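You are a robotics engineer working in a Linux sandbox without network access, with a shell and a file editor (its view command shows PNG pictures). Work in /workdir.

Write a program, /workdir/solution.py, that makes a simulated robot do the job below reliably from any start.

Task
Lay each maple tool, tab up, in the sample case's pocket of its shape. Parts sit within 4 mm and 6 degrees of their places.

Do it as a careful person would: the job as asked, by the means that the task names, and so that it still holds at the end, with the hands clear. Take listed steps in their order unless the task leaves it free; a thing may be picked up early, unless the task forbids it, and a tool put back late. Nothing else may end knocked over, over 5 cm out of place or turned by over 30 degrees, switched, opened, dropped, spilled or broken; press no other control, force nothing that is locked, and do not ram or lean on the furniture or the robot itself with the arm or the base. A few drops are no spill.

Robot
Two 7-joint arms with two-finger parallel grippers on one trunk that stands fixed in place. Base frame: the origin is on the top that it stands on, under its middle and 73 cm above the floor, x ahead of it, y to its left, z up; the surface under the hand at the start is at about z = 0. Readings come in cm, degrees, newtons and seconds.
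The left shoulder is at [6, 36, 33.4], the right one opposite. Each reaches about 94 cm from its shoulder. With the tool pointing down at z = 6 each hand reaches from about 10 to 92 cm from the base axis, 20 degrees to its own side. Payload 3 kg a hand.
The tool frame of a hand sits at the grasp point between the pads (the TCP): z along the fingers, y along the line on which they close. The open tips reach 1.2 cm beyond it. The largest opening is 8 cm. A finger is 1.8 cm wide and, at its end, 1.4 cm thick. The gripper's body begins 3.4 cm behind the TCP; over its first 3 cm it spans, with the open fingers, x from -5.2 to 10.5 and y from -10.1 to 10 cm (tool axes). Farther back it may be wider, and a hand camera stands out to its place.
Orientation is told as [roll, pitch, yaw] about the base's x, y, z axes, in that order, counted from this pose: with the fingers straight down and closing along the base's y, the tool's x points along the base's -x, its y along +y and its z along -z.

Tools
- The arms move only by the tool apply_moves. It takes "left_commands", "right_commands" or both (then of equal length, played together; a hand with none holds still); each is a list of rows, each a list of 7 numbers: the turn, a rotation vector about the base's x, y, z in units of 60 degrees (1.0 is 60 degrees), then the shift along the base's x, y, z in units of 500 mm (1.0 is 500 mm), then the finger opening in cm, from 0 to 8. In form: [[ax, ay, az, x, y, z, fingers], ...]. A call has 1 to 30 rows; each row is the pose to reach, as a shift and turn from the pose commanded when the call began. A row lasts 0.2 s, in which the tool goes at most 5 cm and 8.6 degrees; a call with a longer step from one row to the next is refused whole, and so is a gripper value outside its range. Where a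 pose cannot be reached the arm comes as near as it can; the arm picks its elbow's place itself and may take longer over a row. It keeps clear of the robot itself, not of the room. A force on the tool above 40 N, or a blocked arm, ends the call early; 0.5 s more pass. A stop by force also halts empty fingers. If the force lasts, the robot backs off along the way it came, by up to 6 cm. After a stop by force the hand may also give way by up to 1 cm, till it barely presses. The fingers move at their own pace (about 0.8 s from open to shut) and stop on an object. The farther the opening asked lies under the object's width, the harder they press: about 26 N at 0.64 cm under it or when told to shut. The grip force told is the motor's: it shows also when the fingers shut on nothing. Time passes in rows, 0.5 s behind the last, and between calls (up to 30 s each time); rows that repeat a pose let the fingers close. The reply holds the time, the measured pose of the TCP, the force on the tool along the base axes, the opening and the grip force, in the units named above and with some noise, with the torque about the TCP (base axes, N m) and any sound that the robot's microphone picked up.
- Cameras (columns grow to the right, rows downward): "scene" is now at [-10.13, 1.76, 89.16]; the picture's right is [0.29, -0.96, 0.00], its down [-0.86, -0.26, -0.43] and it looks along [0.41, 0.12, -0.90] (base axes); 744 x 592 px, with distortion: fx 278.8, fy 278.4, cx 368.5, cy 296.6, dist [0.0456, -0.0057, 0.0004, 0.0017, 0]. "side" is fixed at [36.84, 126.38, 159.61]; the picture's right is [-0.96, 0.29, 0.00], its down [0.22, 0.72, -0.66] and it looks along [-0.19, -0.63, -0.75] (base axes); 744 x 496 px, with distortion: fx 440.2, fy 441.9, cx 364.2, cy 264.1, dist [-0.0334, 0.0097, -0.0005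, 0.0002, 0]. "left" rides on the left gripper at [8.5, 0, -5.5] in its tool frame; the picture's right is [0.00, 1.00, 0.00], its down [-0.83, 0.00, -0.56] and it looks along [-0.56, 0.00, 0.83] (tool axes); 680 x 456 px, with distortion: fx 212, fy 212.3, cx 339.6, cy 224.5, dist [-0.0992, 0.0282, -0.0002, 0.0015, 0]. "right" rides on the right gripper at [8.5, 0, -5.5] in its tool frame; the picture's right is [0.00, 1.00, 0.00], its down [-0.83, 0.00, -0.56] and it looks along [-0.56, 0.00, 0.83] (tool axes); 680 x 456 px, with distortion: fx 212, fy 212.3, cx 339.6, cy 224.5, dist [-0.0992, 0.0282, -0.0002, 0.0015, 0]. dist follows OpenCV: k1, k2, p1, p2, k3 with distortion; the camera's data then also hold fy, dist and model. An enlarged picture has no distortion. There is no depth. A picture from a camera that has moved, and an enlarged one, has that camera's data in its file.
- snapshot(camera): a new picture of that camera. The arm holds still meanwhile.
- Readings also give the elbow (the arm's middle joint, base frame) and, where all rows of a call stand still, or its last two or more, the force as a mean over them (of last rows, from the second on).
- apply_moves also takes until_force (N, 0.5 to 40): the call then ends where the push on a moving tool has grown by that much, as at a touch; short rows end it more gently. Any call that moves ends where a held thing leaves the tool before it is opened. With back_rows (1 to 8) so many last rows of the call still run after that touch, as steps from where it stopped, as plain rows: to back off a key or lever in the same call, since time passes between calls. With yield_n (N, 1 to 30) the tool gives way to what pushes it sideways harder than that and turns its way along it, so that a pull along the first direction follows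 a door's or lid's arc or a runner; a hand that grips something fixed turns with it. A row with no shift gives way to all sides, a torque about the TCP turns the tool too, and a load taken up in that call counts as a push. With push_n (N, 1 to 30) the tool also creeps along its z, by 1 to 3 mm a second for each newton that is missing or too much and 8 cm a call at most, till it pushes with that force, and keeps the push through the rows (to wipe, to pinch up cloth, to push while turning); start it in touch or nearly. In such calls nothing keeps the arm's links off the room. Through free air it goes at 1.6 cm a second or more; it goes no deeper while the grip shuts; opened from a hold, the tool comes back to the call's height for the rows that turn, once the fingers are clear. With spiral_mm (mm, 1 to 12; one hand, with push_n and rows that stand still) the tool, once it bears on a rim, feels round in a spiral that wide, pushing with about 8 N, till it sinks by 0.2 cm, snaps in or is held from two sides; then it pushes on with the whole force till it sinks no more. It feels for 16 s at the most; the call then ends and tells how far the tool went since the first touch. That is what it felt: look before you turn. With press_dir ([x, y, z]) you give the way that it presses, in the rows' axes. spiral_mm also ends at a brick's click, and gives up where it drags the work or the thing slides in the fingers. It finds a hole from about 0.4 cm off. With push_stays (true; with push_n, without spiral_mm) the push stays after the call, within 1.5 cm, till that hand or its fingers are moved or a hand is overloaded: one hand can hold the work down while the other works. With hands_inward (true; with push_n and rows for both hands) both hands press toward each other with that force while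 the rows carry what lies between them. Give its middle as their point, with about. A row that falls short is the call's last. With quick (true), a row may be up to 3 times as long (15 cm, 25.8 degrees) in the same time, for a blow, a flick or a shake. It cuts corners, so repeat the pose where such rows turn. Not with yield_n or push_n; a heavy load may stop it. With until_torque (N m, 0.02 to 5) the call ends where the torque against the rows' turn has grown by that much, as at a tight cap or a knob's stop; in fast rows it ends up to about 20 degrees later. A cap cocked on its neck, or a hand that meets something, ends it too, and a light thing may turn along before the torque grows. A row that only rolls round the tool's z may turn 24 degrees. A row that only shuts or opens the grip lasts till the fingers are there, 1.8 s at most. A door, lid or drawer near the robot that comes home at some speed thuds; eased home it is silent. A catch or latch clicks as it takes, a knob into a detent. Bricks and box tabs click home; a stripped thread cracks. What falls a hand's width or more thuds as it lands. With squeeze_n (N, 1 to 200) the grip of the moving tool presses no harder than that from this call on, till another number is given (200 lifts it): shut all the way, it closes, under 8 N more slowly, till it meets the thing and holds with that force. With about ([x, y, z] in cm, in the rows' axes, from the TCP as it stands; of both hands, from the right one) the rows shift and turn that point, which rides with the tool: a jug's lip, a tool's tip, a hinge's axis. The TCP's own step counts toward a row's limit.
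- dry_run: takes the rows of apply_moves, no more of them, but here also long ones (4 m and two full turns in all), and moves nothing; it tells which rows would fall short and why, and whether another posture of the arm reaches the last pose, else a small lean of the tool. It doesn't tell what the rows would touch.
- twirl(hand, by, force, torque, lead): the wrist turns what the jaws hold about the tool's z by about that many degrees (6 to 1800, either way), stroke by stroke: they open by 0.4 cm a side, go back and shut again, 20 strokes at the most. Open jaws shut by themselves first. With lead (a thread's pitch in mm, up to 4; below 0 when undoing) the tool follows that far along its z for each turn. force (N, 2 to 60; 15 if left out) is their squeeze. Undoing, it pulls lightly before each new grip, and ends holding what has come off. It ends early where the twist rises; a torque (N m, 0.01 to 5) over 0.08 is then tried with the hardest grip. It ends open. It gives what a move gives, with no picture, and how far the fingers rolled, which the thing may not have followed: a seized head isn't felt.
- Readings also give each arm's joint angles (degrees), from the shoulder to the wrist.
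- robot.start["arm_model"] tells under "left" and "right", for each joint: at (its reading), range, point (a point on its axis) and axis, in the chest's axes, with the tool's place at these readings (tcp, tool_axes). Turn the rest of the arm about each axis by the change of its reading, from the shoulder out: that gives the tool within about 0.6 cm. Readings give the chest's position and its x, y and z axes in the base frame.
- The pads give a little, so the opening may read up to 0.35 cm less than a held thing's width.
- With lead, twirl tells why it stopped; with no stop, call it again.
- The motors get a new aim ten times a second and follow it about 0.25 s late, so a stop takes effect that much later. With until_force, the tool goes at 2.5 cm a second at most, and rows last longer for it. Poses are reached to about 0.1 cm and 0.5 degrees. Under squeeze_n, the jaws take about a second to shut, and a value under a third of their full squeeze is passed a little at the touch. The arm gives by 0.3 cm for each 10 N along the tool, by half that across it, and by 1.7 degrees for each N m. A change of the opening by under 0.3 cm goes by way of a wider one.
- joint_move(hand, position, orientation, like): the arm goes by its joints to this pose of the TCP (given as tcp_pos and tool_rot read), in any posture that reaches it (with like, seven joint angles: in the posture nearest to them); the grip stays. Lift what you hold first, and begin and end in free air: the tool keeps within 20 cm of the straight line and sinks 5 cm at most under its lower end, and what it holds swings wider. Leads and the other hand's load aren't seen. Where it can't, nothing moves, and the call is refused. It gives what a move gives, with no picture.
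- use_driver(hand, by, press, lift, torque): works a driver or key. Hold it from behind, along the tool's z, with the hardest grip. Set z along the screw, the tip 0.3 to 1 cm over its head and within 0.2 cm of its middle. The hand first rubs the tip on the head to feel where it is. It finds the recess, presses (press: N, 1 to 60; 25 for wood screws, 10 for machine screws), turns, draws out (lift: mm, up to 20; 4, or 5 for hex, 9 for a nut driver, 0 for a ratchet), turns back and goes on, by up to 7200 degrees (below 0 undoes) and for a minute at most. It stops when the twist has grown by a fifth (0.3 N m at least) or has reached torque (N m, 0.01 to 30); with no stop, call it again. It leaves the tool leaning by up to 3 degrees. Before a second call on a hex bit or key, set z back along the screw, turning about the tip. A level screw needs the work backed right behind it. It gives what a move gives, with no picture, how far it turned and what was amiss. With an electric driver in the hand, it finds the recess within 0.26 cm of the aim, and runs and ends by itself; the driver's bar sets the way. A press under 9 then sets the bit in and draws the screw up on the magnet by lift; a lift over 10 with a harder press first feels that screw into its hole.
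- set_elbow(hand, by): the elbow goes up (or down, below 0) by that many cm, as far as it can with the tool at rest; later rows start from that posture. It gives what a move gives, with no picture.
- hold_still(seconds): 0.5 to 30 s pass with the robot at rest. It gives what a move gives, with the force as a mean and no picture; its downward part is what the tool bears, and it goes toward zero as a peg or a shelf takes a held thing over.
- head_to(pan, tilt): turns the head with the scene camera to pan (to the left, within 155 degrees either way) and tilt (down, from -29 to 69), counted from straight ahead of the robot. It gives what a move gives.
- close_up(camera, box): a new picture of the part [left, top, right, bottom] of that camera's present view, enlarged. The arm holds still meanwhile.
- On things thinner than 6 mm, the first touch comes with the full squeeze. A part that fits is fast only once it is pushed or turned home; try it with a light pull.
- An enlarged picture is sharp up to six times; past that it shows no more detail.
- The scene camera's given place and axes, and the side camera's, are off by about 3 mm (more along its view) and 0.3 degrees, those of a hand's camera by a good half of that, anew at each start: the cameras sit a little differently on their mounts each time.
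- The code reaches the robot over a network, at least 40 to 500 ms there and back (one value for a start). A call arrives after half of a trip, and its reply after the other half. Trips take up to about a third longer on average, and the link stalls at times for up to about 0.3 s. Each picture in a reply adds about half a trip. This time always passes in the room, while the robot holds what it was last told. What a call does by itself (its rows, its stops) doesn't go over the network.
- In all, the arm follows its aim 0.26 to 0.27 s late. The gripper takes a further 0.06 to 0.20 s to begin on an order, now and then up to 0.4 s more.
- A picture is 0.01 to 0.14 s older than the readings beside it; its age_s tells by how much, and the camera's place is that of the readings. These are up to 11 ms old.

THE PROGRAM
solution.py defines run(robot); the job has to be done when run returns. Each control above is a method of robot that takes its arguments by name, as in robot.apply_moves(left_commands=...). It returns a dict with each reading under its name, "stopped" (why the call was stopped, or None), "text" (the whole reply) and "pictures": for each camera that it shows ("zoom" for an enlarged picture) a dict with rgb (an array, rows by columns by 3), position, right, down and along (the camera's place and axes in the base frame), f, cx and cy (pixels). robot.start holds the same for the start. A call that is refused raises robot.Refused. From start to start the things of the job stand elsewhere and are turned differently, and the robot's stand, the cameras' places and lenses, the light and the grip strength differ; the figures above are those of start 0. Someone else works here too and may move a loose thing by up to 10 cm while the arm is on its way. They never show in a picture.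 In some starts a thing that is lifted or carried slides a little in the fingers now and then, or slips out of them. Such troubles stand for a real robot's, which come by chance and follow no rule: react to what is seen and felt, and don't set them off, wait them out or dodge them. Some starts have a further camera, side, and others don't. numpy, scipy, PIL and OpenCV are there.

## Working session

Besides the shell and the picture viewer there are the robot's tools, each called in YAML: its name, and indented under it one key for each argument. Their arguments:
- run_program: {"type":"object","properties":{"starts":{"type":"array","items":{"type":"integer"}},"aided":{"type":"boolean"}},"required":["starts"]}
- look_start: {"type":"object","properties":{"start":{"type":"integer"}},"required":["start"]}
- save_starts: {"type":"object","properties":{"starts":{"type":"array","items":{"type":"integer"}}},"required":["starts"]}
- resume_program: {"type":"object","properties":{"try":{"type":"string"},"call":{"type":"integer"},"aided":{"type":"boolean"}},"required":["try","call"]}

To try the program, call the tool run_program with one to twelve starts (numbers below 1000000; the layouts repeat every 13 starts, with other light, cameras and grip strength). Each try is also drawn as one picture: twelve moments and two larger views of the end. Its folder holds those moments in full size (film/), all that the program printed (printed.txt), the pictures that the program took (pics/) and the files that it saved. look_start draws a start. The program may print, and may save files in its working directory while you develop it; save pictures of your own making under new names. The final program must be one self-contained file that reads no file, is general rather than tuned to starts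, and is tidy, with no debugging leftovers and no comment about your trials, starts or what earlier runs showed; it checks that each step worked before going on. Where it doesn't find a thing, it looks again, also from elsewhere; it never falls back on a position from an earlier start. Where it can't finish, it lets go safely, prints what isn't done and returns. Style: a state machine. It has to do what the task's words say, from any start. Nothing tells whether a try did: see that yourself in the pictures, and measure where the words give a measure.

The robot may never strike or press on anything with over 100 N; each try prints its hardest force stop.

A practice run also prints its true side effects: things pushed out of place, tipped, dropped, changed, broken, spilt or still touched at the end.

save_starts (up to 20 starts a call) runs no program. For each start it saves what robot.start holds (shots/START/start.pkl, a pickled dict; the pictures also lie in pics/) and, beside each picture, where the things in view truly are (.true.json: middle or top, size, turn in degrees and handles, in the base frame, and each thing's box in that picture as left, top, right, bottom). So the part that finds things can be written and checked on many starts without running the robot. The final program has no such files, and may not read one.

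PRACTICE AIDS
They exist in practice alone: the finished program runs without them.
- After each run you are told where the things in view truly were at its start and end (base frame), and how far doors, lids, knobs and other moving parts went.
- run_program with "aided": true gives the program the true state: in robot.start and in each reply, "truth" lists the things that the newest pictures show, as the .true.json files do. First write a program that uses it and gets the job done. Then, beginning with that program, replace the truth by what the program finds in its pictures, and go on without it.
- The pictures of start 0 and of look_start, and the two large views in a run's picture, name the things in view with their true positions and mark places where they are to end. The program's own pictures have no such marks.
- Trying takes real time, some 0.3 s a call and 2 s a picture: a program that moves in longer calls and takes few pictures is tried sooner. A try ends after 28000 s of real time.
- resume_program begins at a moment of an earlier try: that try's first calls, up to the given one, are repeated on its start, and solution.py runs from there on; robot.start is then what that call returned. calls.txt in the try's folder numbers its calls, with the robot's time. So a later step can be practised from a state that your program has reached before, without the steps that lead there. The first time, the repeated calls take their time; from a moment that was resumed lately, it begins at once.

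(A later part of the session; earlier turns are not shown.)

```bash
cd /workdir; cat src/00_head.py src/20_arm.py
```

```text
"""Lay each maple tool, tab up, in the sample case's pocket of its shape.

Units are cm, degrees and newtons; poses are 4 x 4 matrices in the robot's base frame.
"""
import copy
import itertools
from contextlib import suppress
from dataclasses import dataclass, replace

import cv2
import numpy as np
from scipy.ndimage import gaussian_filter, map_coordinates
from scipy.spatial import cKDTree
from scipy.spatial.transform import Rotation

HANDS = ("left", "right")
UP = np.array([0.0, 0.0, 1.0])


# ---------------------------------------------------------------- geometry

def shift(x=0.0, y=0.0, z=0.0):
    """The pose shifted by this much; arrays give a stack of poses."""
    steps = np.stack(np.broadcast_arrays(x, y, z), -1)
    pose = np.tile(np.eye(4), steps.shape[:-1] + (1, 1))
    pose[..., :3, 3] = steps
    return pose


def turn(x=0.0, y=0.0, z=0.0):
    """The pose turned by this rotation vector; arrays give a stack of poses."""
    spins = np.stack(np.broadcast_arrays(x, y, z), -1)
    pose = np.tile(np.eye(4), spins.shape[:-1] + (1, 1))
    pose[..., :3, :3] = Rotation.from_rotvec(spins, degrees=True).as_matrix()
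    return pose


def inverse(pose):
    return np.linalg.inv(pose)


def place(pose, points):
    """The points of a frame, seen from where its pose is given; a stack of poses gives a stack of point sets."""
    offsets = pose[:, None, :3, 3] if pose.ndim == 3 else pose[:3, 3]
    return np.asarray(points, float) @ pose[..., :3, :3].swapaxes(-1, -2) + offsets


def unit(vectors):
    return vectors / np.maximum(np.linalg.norm(vectors, axis=-1, keepdims=True), 1e-9)


def rotation_vectors(matrices):
    """Rotation vectors in radians for a stack of rotation matrices."""
    axes = (matrices - matrices.transpose(0, 2, 1))[:, [2, 0, 1], [1, 2, 0]]
    angles = np.arctan2(np.linalg.norm(axes, axis=1), np.trace(matrices, axis1=1, axis2=2) - 1)
    return np.where(angles[:, None] > 3.14159, UP, unit(axes)) * angles[:, None]


def difference(start, end):
    """Shift and rotation vector, along the base's axes, that lead from one pose to another."""
    spin = Rotation.from_matrix(end[:3, :3] @ start[:3, :3].T).as_rotvec(degrees=True)
    return end[:3, 3] - start[:3, 3], spin


def apart(a, b):
    """Distance and angle between two poses."""
    return tuple(float(np.linalg.norm(part)) for part in difference(a, b))


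def nudged(pose, step, spin=(0, 0, 0)):
    """The pose shifted, and turned about its own origin, along the base's axes."""
    result = turn(*spin) @ pose
    result[:3, 3] = pose[:3, 3] + step
    return result


def between(start, end, count):
    """Evenly spaced poses after `start`, up to `end`."""
    step, spin = difference(start, end)
    return [nudged(start, step * t, spin * t) for t in np.arange(1, count + 1) / count]


def heading(pose):
    return float(np.degrees(np.arctan2(pose[1, 0], pose[0, 0])))


def slant(pose):
    """Angle between the pose's z axis and the vertical."""
    return float(np.degrees(np.arccos(np.clip(pose[2, 2], -1, 1))))


FINGERS_DOWN = turn(y=180)


class Box:
    """An obstacle: the space between two corners given in the frame `pose`. A `brown` one can pass for wood."""

    def __init__(self, pose, low, high, brown=False):
        low, high = np.array(low, float), np.array(high, float)
        self.brown = brown
        self.pose = pose @ shift(*(low + high) / 2)
        self.half = (high - low) / 2
        self.extent = np.abs(self.pose[:3, :3]) @ self.half

    def local(self, points):
        return (points - self.pose[:3, 3]) @ self.pose[:3, :3]

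    def distance(self, points):
        beyond = np.abs(self.local(points)) - self.half
        return np.linalg.norm(np.maximum(beyond, 0), axis=-1) + np.minimum(beyond.max(-1), 0)

    def hides(self, eye, points):
        """Which of the points the box hides from the eye."""
        origin = self.local(eye)
        rays = self.local(points) - origin + 1e-9
        a, b = (-self.half - origin) / rays, (self.half - origin) / rays
        enter, leave = np.minimum(a, b).max(-1), np.maximum(a, b).min(-1)
        return (enter < leave) & (enter < 1) & (leave > 0)


# ---------------------------------------------------------------- the arms

JOINT_LOW = np.array([-164.0, -99, -164, 6, -164, -33, -209])
JOINT_HIGH = np.array([164.0, 99, 164, 174, 164, 179, 119])
JOINT_SIGN = np.array([1.0, 1, 1, -1, 1, -1, 1])
JOINT_ZERO = np.array([0.0, 0, 0, 0, 0, 180, 45])
POSTURE_SEEDS = [(0, -20), (0, 30), (-30, 30), (30, 30), (-40, -20), (40, -20), (-75, 30), (75, 30)]
LINKS = [turn(x=twist) @ shift(length, 0, rise) for length, rise, twist in
         [(0, 33.3, 0), (0, 0, -90), (0, 31.6, 90), (8.25, 0, 90), (-8.25, 38.4, -90), (0, 0, 90), (8.8, 0, 90)]]
FLANGE_TO_TCP = shift(z=20.7) @ turn(z=135)
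CAMERA_MOUNT = shift(8.5, 0, -5.5) @ turn(y=-34.2) @ turn(z=90)

# Spheres that cover the robot: x, y, z and radius in the frame of each link, of the hand and of the base.
LINK_SPHERES = [
    [(0, 0, 4, 6.5), (0, 0, 10, 6.3)],
    [(0, -7.5, 0, 6), (0, -3, 0, 6), (0, -3, -6, 6), (0, 0, -12, 6), (0, 0, -17, 6)],
    [(0, 0, 3, 6), (0, 0, 7.5, 6), (0, -6, 3, 6), (0, -12, 0, 6), (0, -17, 0, 6)],
    [(0, 0, -10, 6), (2, 1, -5, 5.5), (8, 6, 0, 5.5), (8, 2, 0, 5.5)],
    [(-8, 9.5, 0, 6), (-6, 5, 1, 5.8), (0, 0, 2, 5.5), (0, 0, 6, 5.5)],
    [(0, 0, -23, 6), (0, 4, -18, 5), (0, 7.5, -14, 3.6), (0, 8.5, -10, 3.5), (0, 9, -6, 3.7), (0, 7.5, 0, 5.5),
     (0, 5, 0, 5.5)],
    [(0, 0, 0, 5), (5, 0, 0, 5), (8.5, -1, 0, 5), (8.5, 3.5, 0, 5.2)],
    [(0, 0, 7, 4.9)]]
HAND_SPHERES = (
    [(0, y, z, 2.15) for y in np.linspace(-8.1, 8.1, 9) for z in (-5.4, -8.8)]
    + [(0, y, -7.1, 2.1) for y in (-8.1, 8.1)]
    + [(0, y, -7.0, r) for y, r in ((-5, 2.7), (-2, 3.2), (2, 3.2), (5, 2.7))]
    + [(0, y, -12.3, 2.5) for y in (-8, -5, 5, 8)]
    + [(-3.9, y, z, 1.6) for y in (-0.7, 0.7) for z in (-5.4, -7.0)])
CAMERA_SPHERES = [(4, 0, -8.5, 1.2), (6.2, 0, -7.6, 1.2), (9.1, 0, -6.4, 2.3)]
FINGER_SPHERES = [(-0.3, 0.7, 0.55, 0.72), (0.3, 0.7, 0.55, 0.72), (0, 0.9, -0.3, 0.9), (0, 1.4, -1.4, 1.0),
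                  (0, 1.7, -2.6, 1.15)]
STAND_SPHERES = np.array(
    [(0, 0, 2.5, 5), (-15, 0, 90, 9)] + [(-1 - 0.2 * rise, 0, 10 + rise, 3.0) for rise in range(0, 74, 4)]
    + [(x, side * 36 + y, z, r) for side in (-1, 1)
       for x, y, z, r in ((-1, 0, 5, 8), (2, 5, 1, 4.6), (2, -5, 1, 4.6), (-5, 3, 2, 4.8), (-5, -3, 2, 4.8))])
MAST_BRACKET = Box(np.eye(4), [-8, -2.8, 4], [7.2, 2.8, 10.6])


def hand_spheres(opening, margin=0.5, camera=True):
    """Spheres that cover the hand, in its tool frame, with a margin round all but the fingers.

    An array of openings gives a stack of such sets."""
    body = np.array(HAND_SPHERES + (CAMERA_SPHERES if camera else [])) + [0, 0, 0, margin]
    shut = np.vstack([body, FINGER_SPHERES, np.multiply(FINGER_SPHERES, [1, -1, 1, 1])])
    sides = np.r_[np.zeros(len(body)), np.repeat([1, -1], len(FINGER_SPHERES))]
    return shut + np.multiply.outer(opening, np.outer(sides, [0, 0.5, 0, 0]))


HAND_COUNT = len(hand_spheres(0))


def placed_spheres(pose, spheres):
    return np.c_[place(pose, spheres[:, :3]), spheres[:, 3]]


def radii_of(spheres):
    return np.atleast_2d(spheres[..., 3])[0]


class Arm:
    """Kinematics of one arm; joint angles come as rows of seven. The left arm mirrors the right one."""

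    def __init__(self, hand):
        self.hand = hand
        self.mirror = -1.0 if hand == "left" else 1.0
        self.base = np.diag([1, self.mirror, 1, 1]) @ shift(6, -36, 0.1)
        self.sphere_link = np.array([link for link, group in enumerate(LINK_SPHERES) for _ in group])
        self.link_spheres = np.array([sphere for group in LINK_SPHERES for sphere in group], float)

    def frames(self, joints):
        """Frames of the base, the seven links and the tool, for each row of joint angles."""
        angles = np.radians(np.atleast_2d(joints) * JOINT_SIGN + JOINT_ZERO)
        spins = np.tile(np.eye(4), angles.shape + (1, 1))
        spins[..., 0, 0] = spins[..., 1, 1] = np.cos(angles)
        spins[..., 1, 0] = np.sin(angles)
        spins[..., 0, 1] = -np.sin(angles)
        frames = np.empty((len(angles), 9, 4, 4))
        frames[:, 0] = self.base
        for i, link in enumerate(LINKS):
            frames[:, i + 1] = frames[:, i] @ link @ spins[:, i]
        frames[:, 8] = frames[:, 7] @ FLANGE_TO_TCP
        frames[:, 8, :3, 1] *= self.mirror
        return frames

    def tcp(self, joints):
        return self.frames(joints)[0, 8]

    def spheres(self, joints, carried):
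        """Centres and radii of the links' spheres, followed by the spheres carried in the tool frame."""
        frames = self.frames(joints)
        own = frames[:, self.sphere_link]
        links = (own[..., :3, :3] @ self.link_spheres[:, :3, None])[..., 0] + own[..., :3, 3]
        centres = np.concatenate([links, place(frames[:, 8], carried[..., :3])], 1)
        return centres, np.r_[self.link_spheres[:, 3], radii_of(carried)]

    def cover(self, joints, carried):
        """The spheres that cover the arm in one posture."""
        centres, radii = self.spheres(joints, carried)
        return np.c_[centres[0], radii]

    def solve(self, joints, goals, rounds, spare=0.0):
        """Least-motion inverse kinematics, as the robot does it. Gives the joints and which goals were met."""
        joints = np.array(joints, float)
        goals = np.broadcast_to(goals, (len(joints), 4, 4))
        free, met = np.ones_like(joints), np.zeros(len(joints), bool)
        for _ in range(rounds):
            rows = np.flatnonzero(~met)
            if not len(rows):
                break
            frames = self.frames(joints[rows])
            tool = frames[:, 8]
            error = np.c_[(goals[rows, :3, 3] - tool[:, :3, 3]) / 30,
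                          rotation_vectors(goals[rows, :3, :3] @ tool[:, :3, :3].transpose(0, 2, 1))]
            met[rows] = np.linalg.norm(error, axis=1) < 1e-3
            axes = frames[:, 1:8, :3, 2] * (JOINT_SIGN * self.mirror)[:, None]
            levers = np.cross(axes, tool[:, None, :3, 3] - frames[:, 1:8, :3, 3]) / 30
            columns = np.concatenate([levers, axes], 2) * free[rows, :, None]
            normal = columns.transpose(0, 2, 1) @ columns + 1e-3 * np.eye(6)
            step = np.degrees(columns @ np.linalg.solve(normal, error[..., None]))[..., 0]
            wanted = joints[rows] + step * np.minimum(1, 20 / (np.abs(step).max(1, keepdims=True) + 1e-9))
            joints[rows] = np.clip(wanted, JOINT_LOW + spare, JOINT_HIGH - spare)
            free[rows] = wanted == joints[rows]
        return joints, met

    def postures(self, goals, rng=None):
        """Different sets of joint angles that put the tool at the goals, and the index of each one's goal.

        With `rng`, contorted ones are among them."""
        seeds, owners = [], []
        for index, local in enumerate(inverse(self.base) @ goals):
            bearing = np.degrees(np.arctan2(local[1, 3], local[0, 3]))
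            roll = (bearing - heading(local) + 180 + 225) % 360 - 225
            for (swing, bend), wrap in itertools.product(POSTURE_SEEDS, (0, -360, 360)):
                if -260 < roll + wrap < 170:
                    seeds.append([bearing - swing, bend, swing, 130, 0, 60, roll + wrap])
                    owners.append(index)
        seeds, owners = np.reshape(seeds, (-1, 7)), np.array(owners, int)
        if rng:
            seeds = seeds + rng.normal(size=seeds.shape) * [20, 40, 40, 20, 60, 30, 60]
        seeds = np.clip(seeds, JOINT_LOW + 8, JOINT_HIGH - 8)
        joints, met = self.solve(seeds, goals[owners], 30, spare=4.0)
        return joints[met], owners[met]

    def follow(self, joints, poses):
        """Joint angles along a tool path for each first posture, and which of these paths can be followed."""
        trail, good = [np.atleast_2d(joints)], True
        for pose in poses:
            reached, met = self.solve(trail[-1], pose, 6)
            inside = np.minimum(reached - JOINT_LOW, JOINT_HIGH - reached).min(1) > 1.5
            good = good & met & inside & (np.abs(reached - trail[-1]).max(1) < 15)
            trail.append(reached)
        return np.stack(trail, 1), good


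ARMS = {hand: Arm(hand) for hand in HANDS}
PARKED = np.array([-80.0, -15, 0, 125, 0, 70, 0])


def other(hand):
    return HANDS[1 - HANDS.index(hand)]


def least_gaps(centres, radii, others, horizon=6.0):
    """For each row of spheres, the least distance between their surfaces and those of the others."""
    low, high = centres.min((0, 1), initial=np.inf), centres.max((0, 1), initial=-np.inf)
    beyond = np.maximum(np.maximum(low - others[:, :3], others[:, :3] - high), 0)
    others = others[np.linalg.norm(beyond, axis=1) < others[:, 3] + radii.max() + horizon]
    squares = (centres ** 2).sum(-1)[..., None] - 2 * centres @ others[:, :3].T + (others[:, :3] ** 2).sum(-1)
    return (np.sqrt(np.maximum(squares, 0)) - radii[:, None] - others[:, 3]).min((1, 2), initial=horizon)


class Space:
    """The free space of one arm among boxes and the rest of the robot."""

    LINK_MARGIN = 1.0
    STAND_MARGIN = 0.7
    ARM_MARGIN = 4.0  # the robot keeps its arms this far from each other and from themselves
    TIGHT, HORIZON = 0.4, 5.0

    def __init__(self, hand, boxes, other_joints=PARKED):
        self.arm, self.boxes = ARMS[hand], [*boxes, MAST_BRACKET]
        self.fellow = ARMS[other(hand)].cover(other_joints, hand_spheres(8)) + [0, 0, 0, 1.2]
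        self.column = placed_spheres(self.arm.base, np.array(LINK_SPHERES[0]))

    def room_clearance(self, centres, radii):
        """For each row of spheres, the least distance to the table and the boxes."""
        nearest = np.minimum(centres[..., 2] - radii, self.HORIZON)
        low, high = (centres - radii[:, None]).min(1), (centres + radii[:, None]).max(1)
        for box in self.boxes:
            middle, reach = box.pose[:3, 3], box.extent + self.HORIZON
            rows = ((low < middle + reach) & (high > middle - reach)).all(1)
            if rows.any():
                near = rows[:, None] & (centres[..., 2] - radii < middle[2] + reach[2])
                nearest[near] = np.minimum(nearest[near], box.distance(centres[near]) - radii[near.nonzero()[1]])
        return nearest.min(1)

    def robot_clearance(self, centres, radii, margins):
        """For each row of spheres, the least distance to the stand, the other arm and this arm's own column."""
        arms = least_gaps(centres, radii + margins, np.vstack([self.fellow, self.column]))
        return np.minimum(arms, least_gaps(centres, radii + self.STAND_MARGIN, STAND_SPHERES))

    def hand_clearance(self, poses, hand):
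        """Clearance of the hand alone at these poses."""
        centres, radii = place(poses, hand[..., :3]), radii_of(hand)
        return np.minimum(self.room_clearance(centres, radii), self.robot_clearance(centres, radii, self.ARM_MARGIN))

    def clearance(self, joints, carried):
        """Clearance of the whole arm for each row of joint angles. `carried` covers the hand, then any load."""
        centres, radii = self.arm.spheres(joints, carried)
        link = np.r_[self.arm.sphere_link, 8 + (np.arange(carried.shape[-2]) >= HAND_COUNT)]
        margins = np.where(link < 9, self.ARM_MARGIN, self.STAND_MARGIN)
        moving, lower, outer, inner = link >= 2, link >= 3, link >= 5, (link == 1) | (link == 2)
        room = self.room_clearance(centres[:, moving], (radii + self.LINK_MARGIN * (link < 7))[moving])
        robot = self.robot_clearance(centres[:, lower], radii[lower], margins[lower])
        a, b = centres[:, outer], centres[:, inner]
        squares = (a ** 2).sum(-1)[:, :, None] - 2 * a @ b.transpose(0, 2, 1) + (b ** 2).sum(-1)[:, None]
        own = (np.sqrt(np.maximum(squares, 0)) - (radii + margins)[outer][:, None] - radii[inner]).min((1, 2))
        return np.minimum(room, np.minimum(robot, own))

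    def room_along(self, joints, poses, carried):
        """The arm's clearance at each pose of a tool path that begins in this posture; below zero if out of reach."""
        trails, good = self.arm.follow(joints, poses)
        return self.clearance(trails[0, 1:], carried) if good[0] else np.full(len(poses), -self.HORIZON)

    def way_out(self, joints, carried, rng):
        """Postures that lead in small steps out of a tight spot, as far from everything as can be."""
        trails, least = joints[None, None], self.clearance(joints, carried)
        for _ in range(40 if least[0] < self.TIGHT else 0):
            parents = rng.integers(len(trails), size=280)
            last, vigour = trails[parents, -1], rng.random((len(parents), 1))
            change = vigour * rng.normal(size=(len(parents), 13))
            goals = self.arm.frames(last)[:, 8] @ turn(*2 * change[:, :3].T)
            goals[:, :3, 3] += change[:, 3:6] / 2 + rng.permutation(vigour) * UP
            reached, met = self.arm.solve(last + 2 * change[:, 6:], goals, 6, spare=3.0)
            room = np.where(met, self.clearance(reached, carried), -self.HORIZON)
            least = np.minimum(least[parents], room)
            away = np.linalg.norm(goals[:, :3, 3] - self.arm.tcp(joints)[:3, 3], axis=1)
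            best = np.argsort(-4 * least - room - 0.15 * away)[:24]
            trails, least = np.concatenate([trails[parents[best]], reached[best, None]], 1), least[best]
            if room[best[0]] > 3 * self.TIGHT:
                return [*trails[0, :-1:2], trails[0, -1]]
        return [joints]

    def route(self, start, goal, carried, rng):
        """Postures joined by free straight lines in joint space, or None."""
        first, last = (self.way_out(end, carried, rng) for end in (start, goal))
        middle = self.open_route(first[-1], last[-1], carried, rng)
        return middle and first[:-1] + middle + last[-2::-1]

    def open_route(self, start, goal, carried, rng, margin=2.5, effort=400):
        """A route that keeps the margin, except near its ends; or None."""
        ends = np.array([start, goal])
        end_margins = np.minimum(self.clearance(ends, carried) - 0.3, margin)

        def free_share(a, b):
            line = np.linspace(a, b, int(np.abs(b - a).max() / 2.5) + 2)
            away = np.abs(line[:, None] - ends).max(-1)
            needed = np.minimum((end_margins + 0.06 * np.maximum(away - 4, 0)).min(1), margin)
            blocked = self.clearance(line, carried) < needed
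            return (blocked.argmax() - 1) / (len(line) - 1) if blocked.any() else 1.0

        def grow(tree, aim):
            nodes, parents = tree
            index = int(np.linalg.norm((np.array(nodes) - aim) * ROUTE_WEIGHTS, axis=1).argmin())
            share = free_share(nodes[index], aim)
            if share > 0:
                nodes.append(nodes[index] + (aim - nodes[index]) * (1 if share == 1 else 0.8 * share))
                parents.append(index)
            return share

        def branch(tree):
            index, nodes = len(tree[0]) - 1, []
            while index is not None:
                nodes.append(tree[0][index])
                index = tree[1][index]
            return nodes

        if free_share(*ends) == 1:
            return list(ends)
        trees = [([end], [None]) for end in ends]
        for attempt in range(effort):
            this, that = trees[attempt % 2], trees[1 - attempt % 2]
            middle = ends[0] + (ends[1] - ends[0]) * rng.random() if attempt % 4 < 2 else ends[attempt % 2]
            aim = middle + rng.normal(size=7) * min(12 + attempt / 4, 45)
            if grow(this, np.clip(aim, JOINT_LOW + 4, JOINT_HIGH - 4)) > 0 and grow(that, this[0][-1]) == 1:
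                return shortened(branch(trees[0])[::-1] + branch(trees[1])[1:], free_share, rng)
        return None


ROUTE_WEIGHTS = np.array([1.0, 1.2, 0.8, 1.0, 0.5, 0.6, 0.3])


def shortened(path, free_share, rng):
    """The path with its detours cut and needless corners left out."""
    for _ in range(24):
        if len(path) > 2:
            i, j = sorted(rng.choice(len(path) - 1, 2, replace=False))
            a, b = (path[k] + (path[k + 1] - path[k]) * rng.random() for k in (i, j))
            if free_share(a, b) == 1:
                path = path[:i + 1] + [a, b] + path[j + 1:]
    kept, i = [path[0]], 0
    while i < len(path) - 1:
        i = next(j for j in range(len(path) - 1, i, -1) if j == i + 1 or free_share(path[i], path[j]) == 1)
        kept.append(path[i])
    return kept
```

```bash
cd /workdir; cat src/50_plan.py
```

```text
# ---------------------------------------------------------------- planning grasps and carries

STANDOFF = 4.0
CARRY_HEIGHT = POCKET_FLOOR + TAB_TOP + 1.6
HEADROOMS = (8, 30, None)  # how far a level carry may rise; None stands for a carry by the joints
UPRIGHT = 15.0
PICK_PLAY, RELEASE_PLAY = 1.8, 0.9


@dataclass(eq=False)
class Grasp:
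    """How a tool is taken, in its own frame. The hand comes from `standoff` to `entry` with its jaws at `opening`;
    once they have shut to `width`, it is at `pose`. That differs from `entry` if they draw the tool into line."""
    pose: np.ndarray
    width: float
    cost: float
    entry: np.ndarray
    standoff: np.ndarray
    opening: float


def tab_sites(shape, slides=(0,)):
    """Places to grip the tab, across or from end to end: x, y, the hand's turn, the width, the height underneath."""
    (x, y, _), (length, thickness, _) = shape.tab, shape.tab_size
    return ([(x + slide * (length / 2 - 0.6), y, spin, thickness, BODY_HEIGHT) for slide in slides for spin in (0, 180)]
            + [(x, y, spin, length, BODY_HEIGHT) for spin in (90, 270)])


def body_sites(shape):
    """Places to grip the body, given like those of the tab."""
    sites = []
    for spin in (0, 90, 180, 270):
        axes = turn(z=spin)[:2, :2]
        along, across = (along_outline(shape.outline, 0.1)[0] @ axes).T
        for middle in np.linspace(along.min() + 0.6, along.max() - 0.6, round(np.ptp(along) / 0.6)):
            strip = np.abs(along - middle) < 0.9
            low, high = across[strip].min(), across[strip].max()
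            near, far = along[strip & (across < low + 0.12)], along[strip & (across > high - 0.12)]
            if high - low < 5.5 and min(near.max(), far.max()) - max(near.min(), far.min()) > 0.5:
                sites.append((*axes @ [middle, (low + high) / 2], spin, high - low, 0))
    return sites


def hand_poses(sites, lean, slack, skew=0, offset=0, roll=0):
    """Poses of a hand that leans about its closing line, with its tips `slack` higher than they could be."""
    x, y, spin, _, floor = np.transpose(sites)
    angle = np.radians(lean)
    height = floor + 0.25 + slack + 1.25 * np.cos(angle) + 0.85 * np.abs(np.sin(angle))
    return (shift(x, y, height) @ turn(z=spin + skew) @ FINGERS_DOWN @ shift(-(0.45 + slack) * np.sin(angle), offset)
            @ turn(x=roll) @ turn(y=lean))


def plain_grasps(shape):
    """Grasps of the tab that leave the tool as it lies."""
    options = []
    for site, lean, slack in itertools.product(tab_sites(shape), (0, 10, -10, 20, -20, 30, -30, 40, 50), (0, 0.7)):
        pose, width = hand_poses(site, lean, slack), site[3]
        cost = abs(lean) / 12 + 2.5 * slack + 3 * (width > TAB_THICKNESS)
        options.append(Grasp(pose, width, cost, pose, raised(pose, STANDOFF), width + PICK_PLAY))
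    return options


def righting_grasps(shape, pose, space):
    """Grasps of the tab of a tool that lies in any way, each as deep as the tool's surroundings allow."""
    up, options = pose[2, :3], []
    wood = shape.tab + shape.tab_size * np.mgrid[-0.45:0.5:0.1, -0.45:0.5:0.1, -0.45:0.5:0.1].reshape(3, -1).T
    for site, lean in itertools.product(tab_sites(shape), range(-110, 111, 10)):
        deepest, width = hand_poses(site, lean, 0), site[3]
        closing, fingers = deepest[:3, 1], deepest[:3, 2]
        way = np.maximum(up - 0.3 * fingers, [-2, -2, 0])
        way = unit(way - closing * (way @ closing))
        tries, hand = shift(*np.outer(way, np.arange(0, 1.6, 0.1))) @ deepest, hand_spheres(width + PICK_PLAY)
        for entry in tries[space.room_clearance(place(pose @ tries, hand[:, :3]), hand[:, 3]) > 0.25][:1]:
            x, _, z = place(inverse(entry), wood).T
            area = np.mean((np.abs(x) < 0.85) & (np.abs(z) < 1.15)) * shape.tab_size.prod() / width
            if area > 0.2:
                cost = (180 - slant(pose @ entry) + abs(lean)) / 24 + 2 / area
                options.append(Grasp(entry, width, cost, entry, shift(*STANDOFF * way) @ entry, width + PICK_PLAY))
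    return options


def partly_righted(shape, pose, tilt):
    """The pose in which the tool touches the table with only this much of its present tilt left."""
    tilted = turn(*tilt * unit(np.cross(pose[2, :3], UP)))
    return raised(tilted, -place(tilted, shape.corners)[:, 2].min()) if tilt else tilted


def raised(poses, height):
    return shift(z=height) @ poses


def in_pocket(target):
    return slant(target) < 1 and target[2, 3] > 1


def hover_height(target):
    """How far over its place a tool is brought before it is lowered."""
    return CARRY_HEIGHT - target[2, 3] if in_pocket(target) else STANDOFF


def strain(joints):
    """How awkward postures are."""
    spare = np.minimum(joints - JOINT_LOW, JOINT_HIGH - joints)
    twisted = np.abs(joints[..., 2]) / 60 + np.abs(joints[..., 4]) / 120
    return np.maximum(20 - spare, 0).sum(-1) / 12 + twisted + np.maximum(joints[..., 3] - 163, 0) / 2


def can_lower(space, joints, uppers, poses, hand):
    """Which postures, with the hand at the upper poses, can take it straight on to the poses."""
    trails, good = space.arm.follow(joints, [poses + (uppers - poses) * share for share in (0.6, 0.25, 0)])
    if good.any():
        good[good] = space.clearance(trails[good][:, [0, 1, 3]].reshape(-1, 7), hand).reshape(-1, 3).min(1) > 0
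    return good


def reach_options(spaces, grasps, uppers, poses, play):
    """For each hand and grasp: postures at its upper pose from which the hand can go on to its pose."""
    found, widths = {}, np.array([grasp.width for grasp in grasps])
    for (hand, space), width in itertools.product(spaces.items(), np.unique(widths)):
        spheres, free = hand_spheres(width + play), np.flatnonzero(widths == width)
        free = free[np.minimum(*(space.hand_clearance(ends[free], spheres) for ends in (uppers, poses))) > 0]
        joints, owners = space.arm.postures(uppers[free])
        good = can_lower(space, joints, uppers[free[owners]], poses[free[owners]], spheres)
        for index in np.argsort(strain(joints)):
            if good[index]:
                known = found.setdefault((hand, grasps[free[owners[index]]]), [])
                if all(np.abs(joints[index] - posture).max() > 20 for posture in known):
                    known.append(joints[index])
    return found


def level_paths(start, end, headroom, rng, count=120, steps=36):
    """Hand paths, the cheapest first, along which the load turns about the vertical only, apart from any tilt
    that it has to lose. Each rises to the carrying height and passes one further point."""
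    spin = Rotation.from_matrix(end[:3, :3] @ start[:3, :3].T)
    yaw = (np.degrees(2 * np.arctan2(*spin.as_quat()[2:])) + 180) % 360 - 180
    tilt = (Rotation.from_rotvec(-yaw * UP, degrees=True) * spin).as_rotvec()
    first, last = start[:3, 3], end[:3, 3]
    paths, costs = [], []
    for index in range(count):
        wide = 0.0 if index < 2 else rng.uniform(0.2, 1)
        level = max(first[2], last[2]) + wide * rng.choice([0, headroom, headroom]) * rng.random()
        sweep = yaw - 360 * np.sign(yaw) * (index % 2)
        lifted = np.r_[first[:2] + wide * rng.normal(size=2) * rng.choice([0, 10]), level]
        middle = np.r_[(first[:2] + last[:2]) / 2 + wide * rng.normal(size=2) * 16, level]
        keys = np.c_[[first, lifted, middle, np.r_[last[:2], level], last],
                     [0, 0, 0.5 + wide * rng.uniform(-0.5, 0.5), 1, 1]]
        legs = np.linalg.norm(np.diff(keys, axis=0) * [1, 1, 1, sweep / 3], axis=1) + 1e-6
        marks = np.linspace(0, legs.sum(), steps + 1)[1:]
        samples = np.transpose([np.interp(marks, np.r_[0, legs.cumsum()], column) for column in keys.T])
        turned = Rotation.from_rotvec(samples[:, 3:] * sweep * UP, degrees=True) * Rotation.from_rotvec(
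            samples[:, 3:] * tilt)
        poses = np.tile(np.eye(4), (steps, 1, 1))
        poses[:, :3, :3], poses[:, :3, 3] = turned.as_matrix() @ start[:3, :3], samples[:, :3]
        paths.append(poses)
        costs.append(legs.sum() + 2 * level)
    return np.array(paths)[np.argsort(costs)]


def level_carry(space, joints, end, put, headroom, loaded, hand, rng):
    """A free, level path from this posture to `end`, from where the hand can be lowered to `put`; or None."""
    start = space.arm.tcp(joints)
    paths = level_paths(start, end, headroom, rng)
    away = np.linalg.norm(paths[:, :, None, :3, 3] - [start[:3, 3], end[:3, 3]], axis=-1).min(-1)
    needed = np.clip(0.15 * (away - 2), 0, 0.8)
    for chunk in np.array_split(np.arange(len(paths)), [6, 50]):
        trails, good = space.arm.follow(np.tile(joints, (len(chunk), 1)), paths[chunk].swapaxes(0, 1))
        good[good] = can_lower(space, trails[good, -1], end, put, hand)
        for index, trail in zip(chunk[good], trails[good]):
            if all((space.clearance(trail[1:][part], loaded) > needed[index][part]).all()
                   for part in (np.s_[2::6], np.s_[:])):
                return paths[index]
    return None


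class TightSpot:
    """Breeds a grasp for a tool that lies where the hand barely fits.

    The genes are the site, the lean, the skew, the sideways offset, the roll, the slack, and the way and length of
    the approach. A row of stock holds them, and then the arm's joint angles at the standoff."""

    LOW, HIGH = np.array([0, -40, -55, -1, -1, 0, -0.5, 2]), np.array([1, 75, 55, 1, 1, 1, 1, STANDOFF])
    ROOM_ENOUGH, ROOM_NEEDED, HOPELESS = 0.9, -0.35, -1.2  # beyond the usual margins

    def __init__(self, space, shape, pose, rng):
        self.space, self.pose, self.rng, self.shape = space, pose, rng, shape
        tab, body = tab_sites(shape, (-1, -0.5, 0, 0.5, 1)), body_sites(shape)
        self.sites = np.array(sorted(tab * (len(body) // len(tab) + 1) + body, key=lambda site: (site[4], site[2], site)))
        self.surface = np.insert(shape.edge_points[::4], 3, -0.15, 1)

    def grasps(self, genes):
        """One Grasp whose fields are stacks, with a row for each row of genes."""
        choice, lean, skew, offset, roll, slack, way, length = genes.T[:8]
        sites = self.sites[(choice * 0.9999 * len(self.sites)).astype(int)]
        width, on_tab = sites[:, 3], sites[:, 4] > 0
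        span = (width + 1.8 * np.abs(np.sin(np.radians(skew)))) / np.cos(np.radians(skew)) + 1.3
        offset = offset * np.maximum(8 - span, 0) / np.where(width > TAB_THICKNESS, 2, 10)
        opening, slack = np.minimum(span + 2 * np.abs(offset), 8), slack * np.where(on_tab, 0.9, 0.65)
        roll = roll * np.degrees(np.arcsin(slack / (opening / 2 + 1)))
        entry = hand_poses(sites, lean, slack, skew, offset, roll)
        standoff = entry @ turn(y=-way * lean) @ shift(z=-length) @ turn(y=way * lean)
        cost = (np.abs(lean) / 12 + np.abs(skew) / 6 + np.abs(offset) + np.abs(roll) / 3 + 2.5 * slack
                + 3 * (width > TAB_THICKNESS) + 10 * (span > 8) + STANDOFF - length)
        return Grasp(hand_poses(sites, lean, slack), width, cost, entry, standoff, opening)

    def hand_room(self, grasps):
        """Clearance of the hand from the tool and its surroundings, and of the tool once it is drawn into line."""
        hand, radii = hand_spheres(grasps.opening), radii_of(hand_spheres(0))
        halfway = (grasps.entry * 3 + grasps.standoff) / 4
        own = np.minimum(*(least_gaps(place(poses, hand[..., :3]), radii, self.surface)
                           for poses in (grasps.entry, halfway)))
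        drawn = place(self.pose @ grasps.entry @ inverse(grasps.pose), self.shape.spheres[:, :3])
        drawn[..., 2] = np.maximum(drawn[..., 2], self.pose[2, 3] + 1.5)
        room = self.space.room_clearance(drawn, np.full(drawn.shape[1], 0.1))
        hand[:, -2 * len(FINGER_SPHERES):, 2] -= 0.4
        return np.min([4 * (own - 0.15), 4 * room, *(self.space.hand_clearance(self.pose @ poses, hand)
                                                 for poses in (grasps.entry, grasps.standoff))], 0)

    def judge(self, stock):
        """The clearance on the way in and the merit for rows of stock, whose joint angles are put right."""
        grasps, arm, joints = self.grasps(stock), self.space.arm, stock[:, 8:]
        joints[:], met = arm.solve(joints, self.pose @ grasps.standoff, 12, spare=4.0)
        trails, good = arm.follow(joints, [self.pose @ grasps.entry])
        hand = hand_spheres(grasps.opening)
        hand[:, -2 * len(FINGER_SPHERES):, 2] -= 0.4
        room = np.min([self.hand_room(grasps), *(self.space.clearance(trails[:, end], hand) for end in (0, 1))], 0)
        room = np.where(met & good, room, -50)
        return room, np.minimum(room, self.ROOM_ENOUGH) + 3 * np.minimum(room, 0) - 0.04 * (grasps.cost + strain(joints))

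    def founders(self):
        """Rows of stock drawn at random from where the hand alone fits best."""
        genes = self.rng.uniform(self.LOW, self.HIGH, (6000, 8))
        room = np.concatenate([self.hand_room(self.grasps(part)) for part in np.array_split(genes, 12)])
        genes = genes[np.argsort(-np.minimum(room, 0) - 0.5 * self.rng.random(len(room)))[:250]]
        joints, owners = self.space.arm.postures(self.pose @ self.grasps(genes).standoff, self.rng)
        return np.c_[genes[owners], joints]

    def ranked(self, flocks):
        """The flocks sorted by merit, within and among them; one that is much like a better one falls back."""
        merit = self.judge(flocks.reshape(-1, 15))[1].reshape(len(flocks), -1)
        flocks = np.take_along_axis(flocks, np.argsort(-merit)[..., None], 1)[np.argsort(-merit.max(1))]
        traits = np.c_[self.grasps(flocks[:, 0]).entry[:, :3, :3].reshape(-1, 9) / 0.5, flocks[:, 0, 8:] / 120]
        betters = np.tril(np.abs(traits[:, None] - traits).max(-1) < 1, -1).sum(1)
        return flocks[np.argsort(betters, kind="stable")]

    def breed(self):
        """The best row of stock, if any, after ever fewer and larger flocks have evolved apart."""
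        rng, flocks = self.rng, self.founders()[:, None]
        if not len(flocks):
            return flocks[:, 0]
        flocks, spread = self.ranked(flocks), np.r_[(self.HIGH - self.LOW) / 10, np.full(7, 10)]
        for count in np.repeat([40, 20, 10, 5, 3], 12):
            elite, size = flocks[:count, :max(60 // count, 3)], 240 // count
            a, b, c = (np.take_along_axis(elite, rng.integers(elite.shape[1], size=(len(elite), size, 1)), 1)
                       for _ in range(3))
            vigour = rng.random((len(elite), size, 1))
            young = a + (0.3 + vigour) * (b - c) + vigour ** 2 * count / 40 * spread * rng.normal(size=a.shape)
            young[..., :8] = np.clip(young[..., :8], self.LOW, self.HIGH)
            young[:, 0] = elite[:, 0]
            flocks = self.ranked(young)
        return flocks[0, :1]

    def picks(self):
        """The roomiest grasp that can be bred, with the posture at its standoff; nothing if it is too tight."""
        room, best = -np.inf, None
        for _ in range(5):
            for row in self.breed():
                room, best = max((room, best), (self.judge(row[None])[0][0], row), key=lambda pair: pair[0])
            if not self.HOPELESS < room < 0:
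                break
        if room < self.ROOM_NEEDED:
            return {}
        grasp = Grasp(*(values[0] for values in vars(self.grasps(best[None])).values()))
        return {(self.space.arm.hand, grasp): [best[8:]]}


@dataclass
class Transfer:
    """How a tool gets to a target. `posture` has the hand at the grasp's standoff, each of `ends` has it over the
    target, and `path` is a level way between them if there is one."""
    hand: str
    shape: Shape
    grasp: Grasp
    posture: np.ndarray
    target: np.ndarray
    ends: list
    path: np.ndarray = None

    @property
    def to_pocket(self):
        return in_pocket(self.target)

    @property
    def load(self):
        return np.vstack([hand_spheres(self.grasp.width), placed_spheres(inverse(self.grasp.pose), self.shape.spheres)])

    def find_path(self, space, joints, headroom, rng):
        """Look for a level way from this posture. Tells whether there is one."""
        put = self.target @ self.grasp.pose
        self.path = level_carry(space, joints, raised(put, hover_height(self.target)), put, headroom, self.load,
                                hand_spheres(self.grasp.width + RELEASE_PLAY), rng)
        return self.path is not None


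def grasps_among(reaches):
    return list({grasp: None for _, grasp in reaches})


class Planner:
    """Finds out how one tool gets into its pocket, unlike the transfers that have `failed`."""

    def __init__(self, scene, shape, failed, rng):
        self.scene, self.shape, self.failed, self.rng = scene, shape, failed, rng
        self.spaces = {hand: Space(hand, scene.boxes(without=shape)) for hand in HANDS}
        self.plain = plain_grasps(shape)
        self.seats = [(seat, self.puts(self.plain, seat)) for seat in scene.seats(shape)]

    def picks(self, grasps, pose):
        ends = np.reshape([(grasp.standoff, grasp.entry) for grasp in grasps], (-1, 2, 4, 4))
        return reach_options(self.spaces, grasps, *(pose @ ends).swapaxes(0, 1), PICK_PLAY)

    def puts(self, grasps, target):
        poses = target @ np.reshape([grasp.pose for grasp in grasps], (-1, 4, 4))
        return reach_options(self.spaces, grasps, raised(poses, hover_height(target)), poses, RELEASE_PLAY)

    def failures_like(self, option):
        return sum(np.exp(-(apart(option.grasp.pose, failed.grasp.pose)[1] / 25) ** 2) for failed in self.failed
                   if (failed.hand, failed.to_pocket) == (option.hand, option.to_pocket))

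    def cost(self, option):
        return option.grasp.cost + strain(option.posture) + strain(option.ends[0]) + 4 * self.failures_like(option)

    def transfer(self, picks, targets, headroom, patience=8):
        """The cheapest transfer that has a hand and a grasp in common at both ends, and a way between them."""
        options = [Transfer(hand, self.shape, grasp, posture, target, puts[hand, grasp])
                   for target, puts in targets for (hand, grasp), postures in picks.items() if (hand, grasp) in puts
                   for posture in postures[:2]]
        options = sorted((option for option in options if self.failures_like(option) < 1.5), key=self.cost)
        for option in options[:patience if headroom else 2]:
            space = self.spaces[option.hand]
            if (option.find_path(space, option.posture, headroom, self.rng) if headroom
                    else space.route(option.posture, option.ends[0], option.load, self.rng)):
                return option
        return None

    def open_spots(self, near, count=24):
        """Poses on the table, drawn at random, at which the tool would lie well clear of everything."""
        scene, rng = self.scene, self.rng
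        spots = place(scene.case, rng.uniform([*TABLE_LOW + 12, 0], [TABLE_HIGH[0] - 12, 12, 0], (400, 3)))
        room = np.min([box.distance(spots + UP) for box in scene.boxes(without=self.shape)], 0) - self.shape.radius
        reach = np.min([np.linalg.norm(spots - arm.base[:3, 3], axis=1) for arm in ARMS.values()], 0)
        merit = np.minimum(room, 5) - np.maximum(26 - reach, 0) - np.maximum(18 - np.linalg.norm(spots, axis=1), 0)
        merit -= np.linalg.norm(spots - near[:3, 3], axis=1) / 25
        order = np.argsort(-merit + rng.uniform(0, 3, len(spots)))
        return [shift(*spots[index, :2]) @ turn(z=rng.uniform(0, 360)) for index in order[room[order] > 1.5][:count]]

    def to_table(self, picks, pose, headroom, tilt=0):
        """A transfer that leaves the tool, with this much of its tilt, where it can go on to its pocket."""
        onward = grasps_among(reach for _, puts in self.seats for reach in puts)
        for spot in self.open_spots(pose):
            target = spot @ partly_righted(self.shape, pose, tilt)
            first = self.transfer(picks, [(target, self.puts(grasps_among(picks), target))], headroom, patience=3)
            if first and self.transfer(self.picks(onward, spot), self.seats, HEADROOMS[0], patience=3):
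                return first
        return None

    def ways_from(self, picks, pose):
        """Attempts at a transfer with one of these picks: low and level rather than high, to the pocket rather than
        to the table, and upright rather than only less tilted."""
        for headroom in HEADROOMS if picks else ():
            if slant(pose) < UPRIGHT:
                seats = [(seat, self.puts(grasps_among(picks), seat)) for seat, _ in self.seats]
                yield self.transfer(picks, seats, headroom)
            for tilt in (0, 25, 55, 90):
                if tilt < max(slant(pose) - 40, 1):
                    yield self.to_table(picks, pose, headroom, tilt)

    def ways(self):
        """Attempts at a transfer, with ever more awkward grasps."""
        pose = self.scene.tools[self.shape]
        if slant(pose) < UPRIGHT:
            yield from self.ways_from(self.picks(self.plain, pose), pose)
        if slant(pose) > 1 or pose[2, 3] > 1:
            grasps = righting_grasps(self.shape, pose, self.spaces[HANDS[0]])
            yield from self.ways_from(self.picks(grasps, pose), pose)
        if slant(pose) < UPRIGHT:
            left, right = (TightSpot(space, self.shape, pose, self.rng).picks() for space in self.spaces.values())
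            yield from self.ways_from({**left, **right}, pose)

    def plan(self):
        """The next transfer of the tool, or None."""
        return next(filter(None, self.ways()), None)

    def way_back(self, transfer, joints):
        """A transfer that takes the tool from the hand, in this posture, to the table; or None."""
        picks, here = {(transfer.hand, transfer.grasp): [joints]}, ARMS[transfer.hand].tcp(joints)
        return next(filter(None, (self.to_table(picks, here, headroom) for headroom in HEADROOMS)), None)
```

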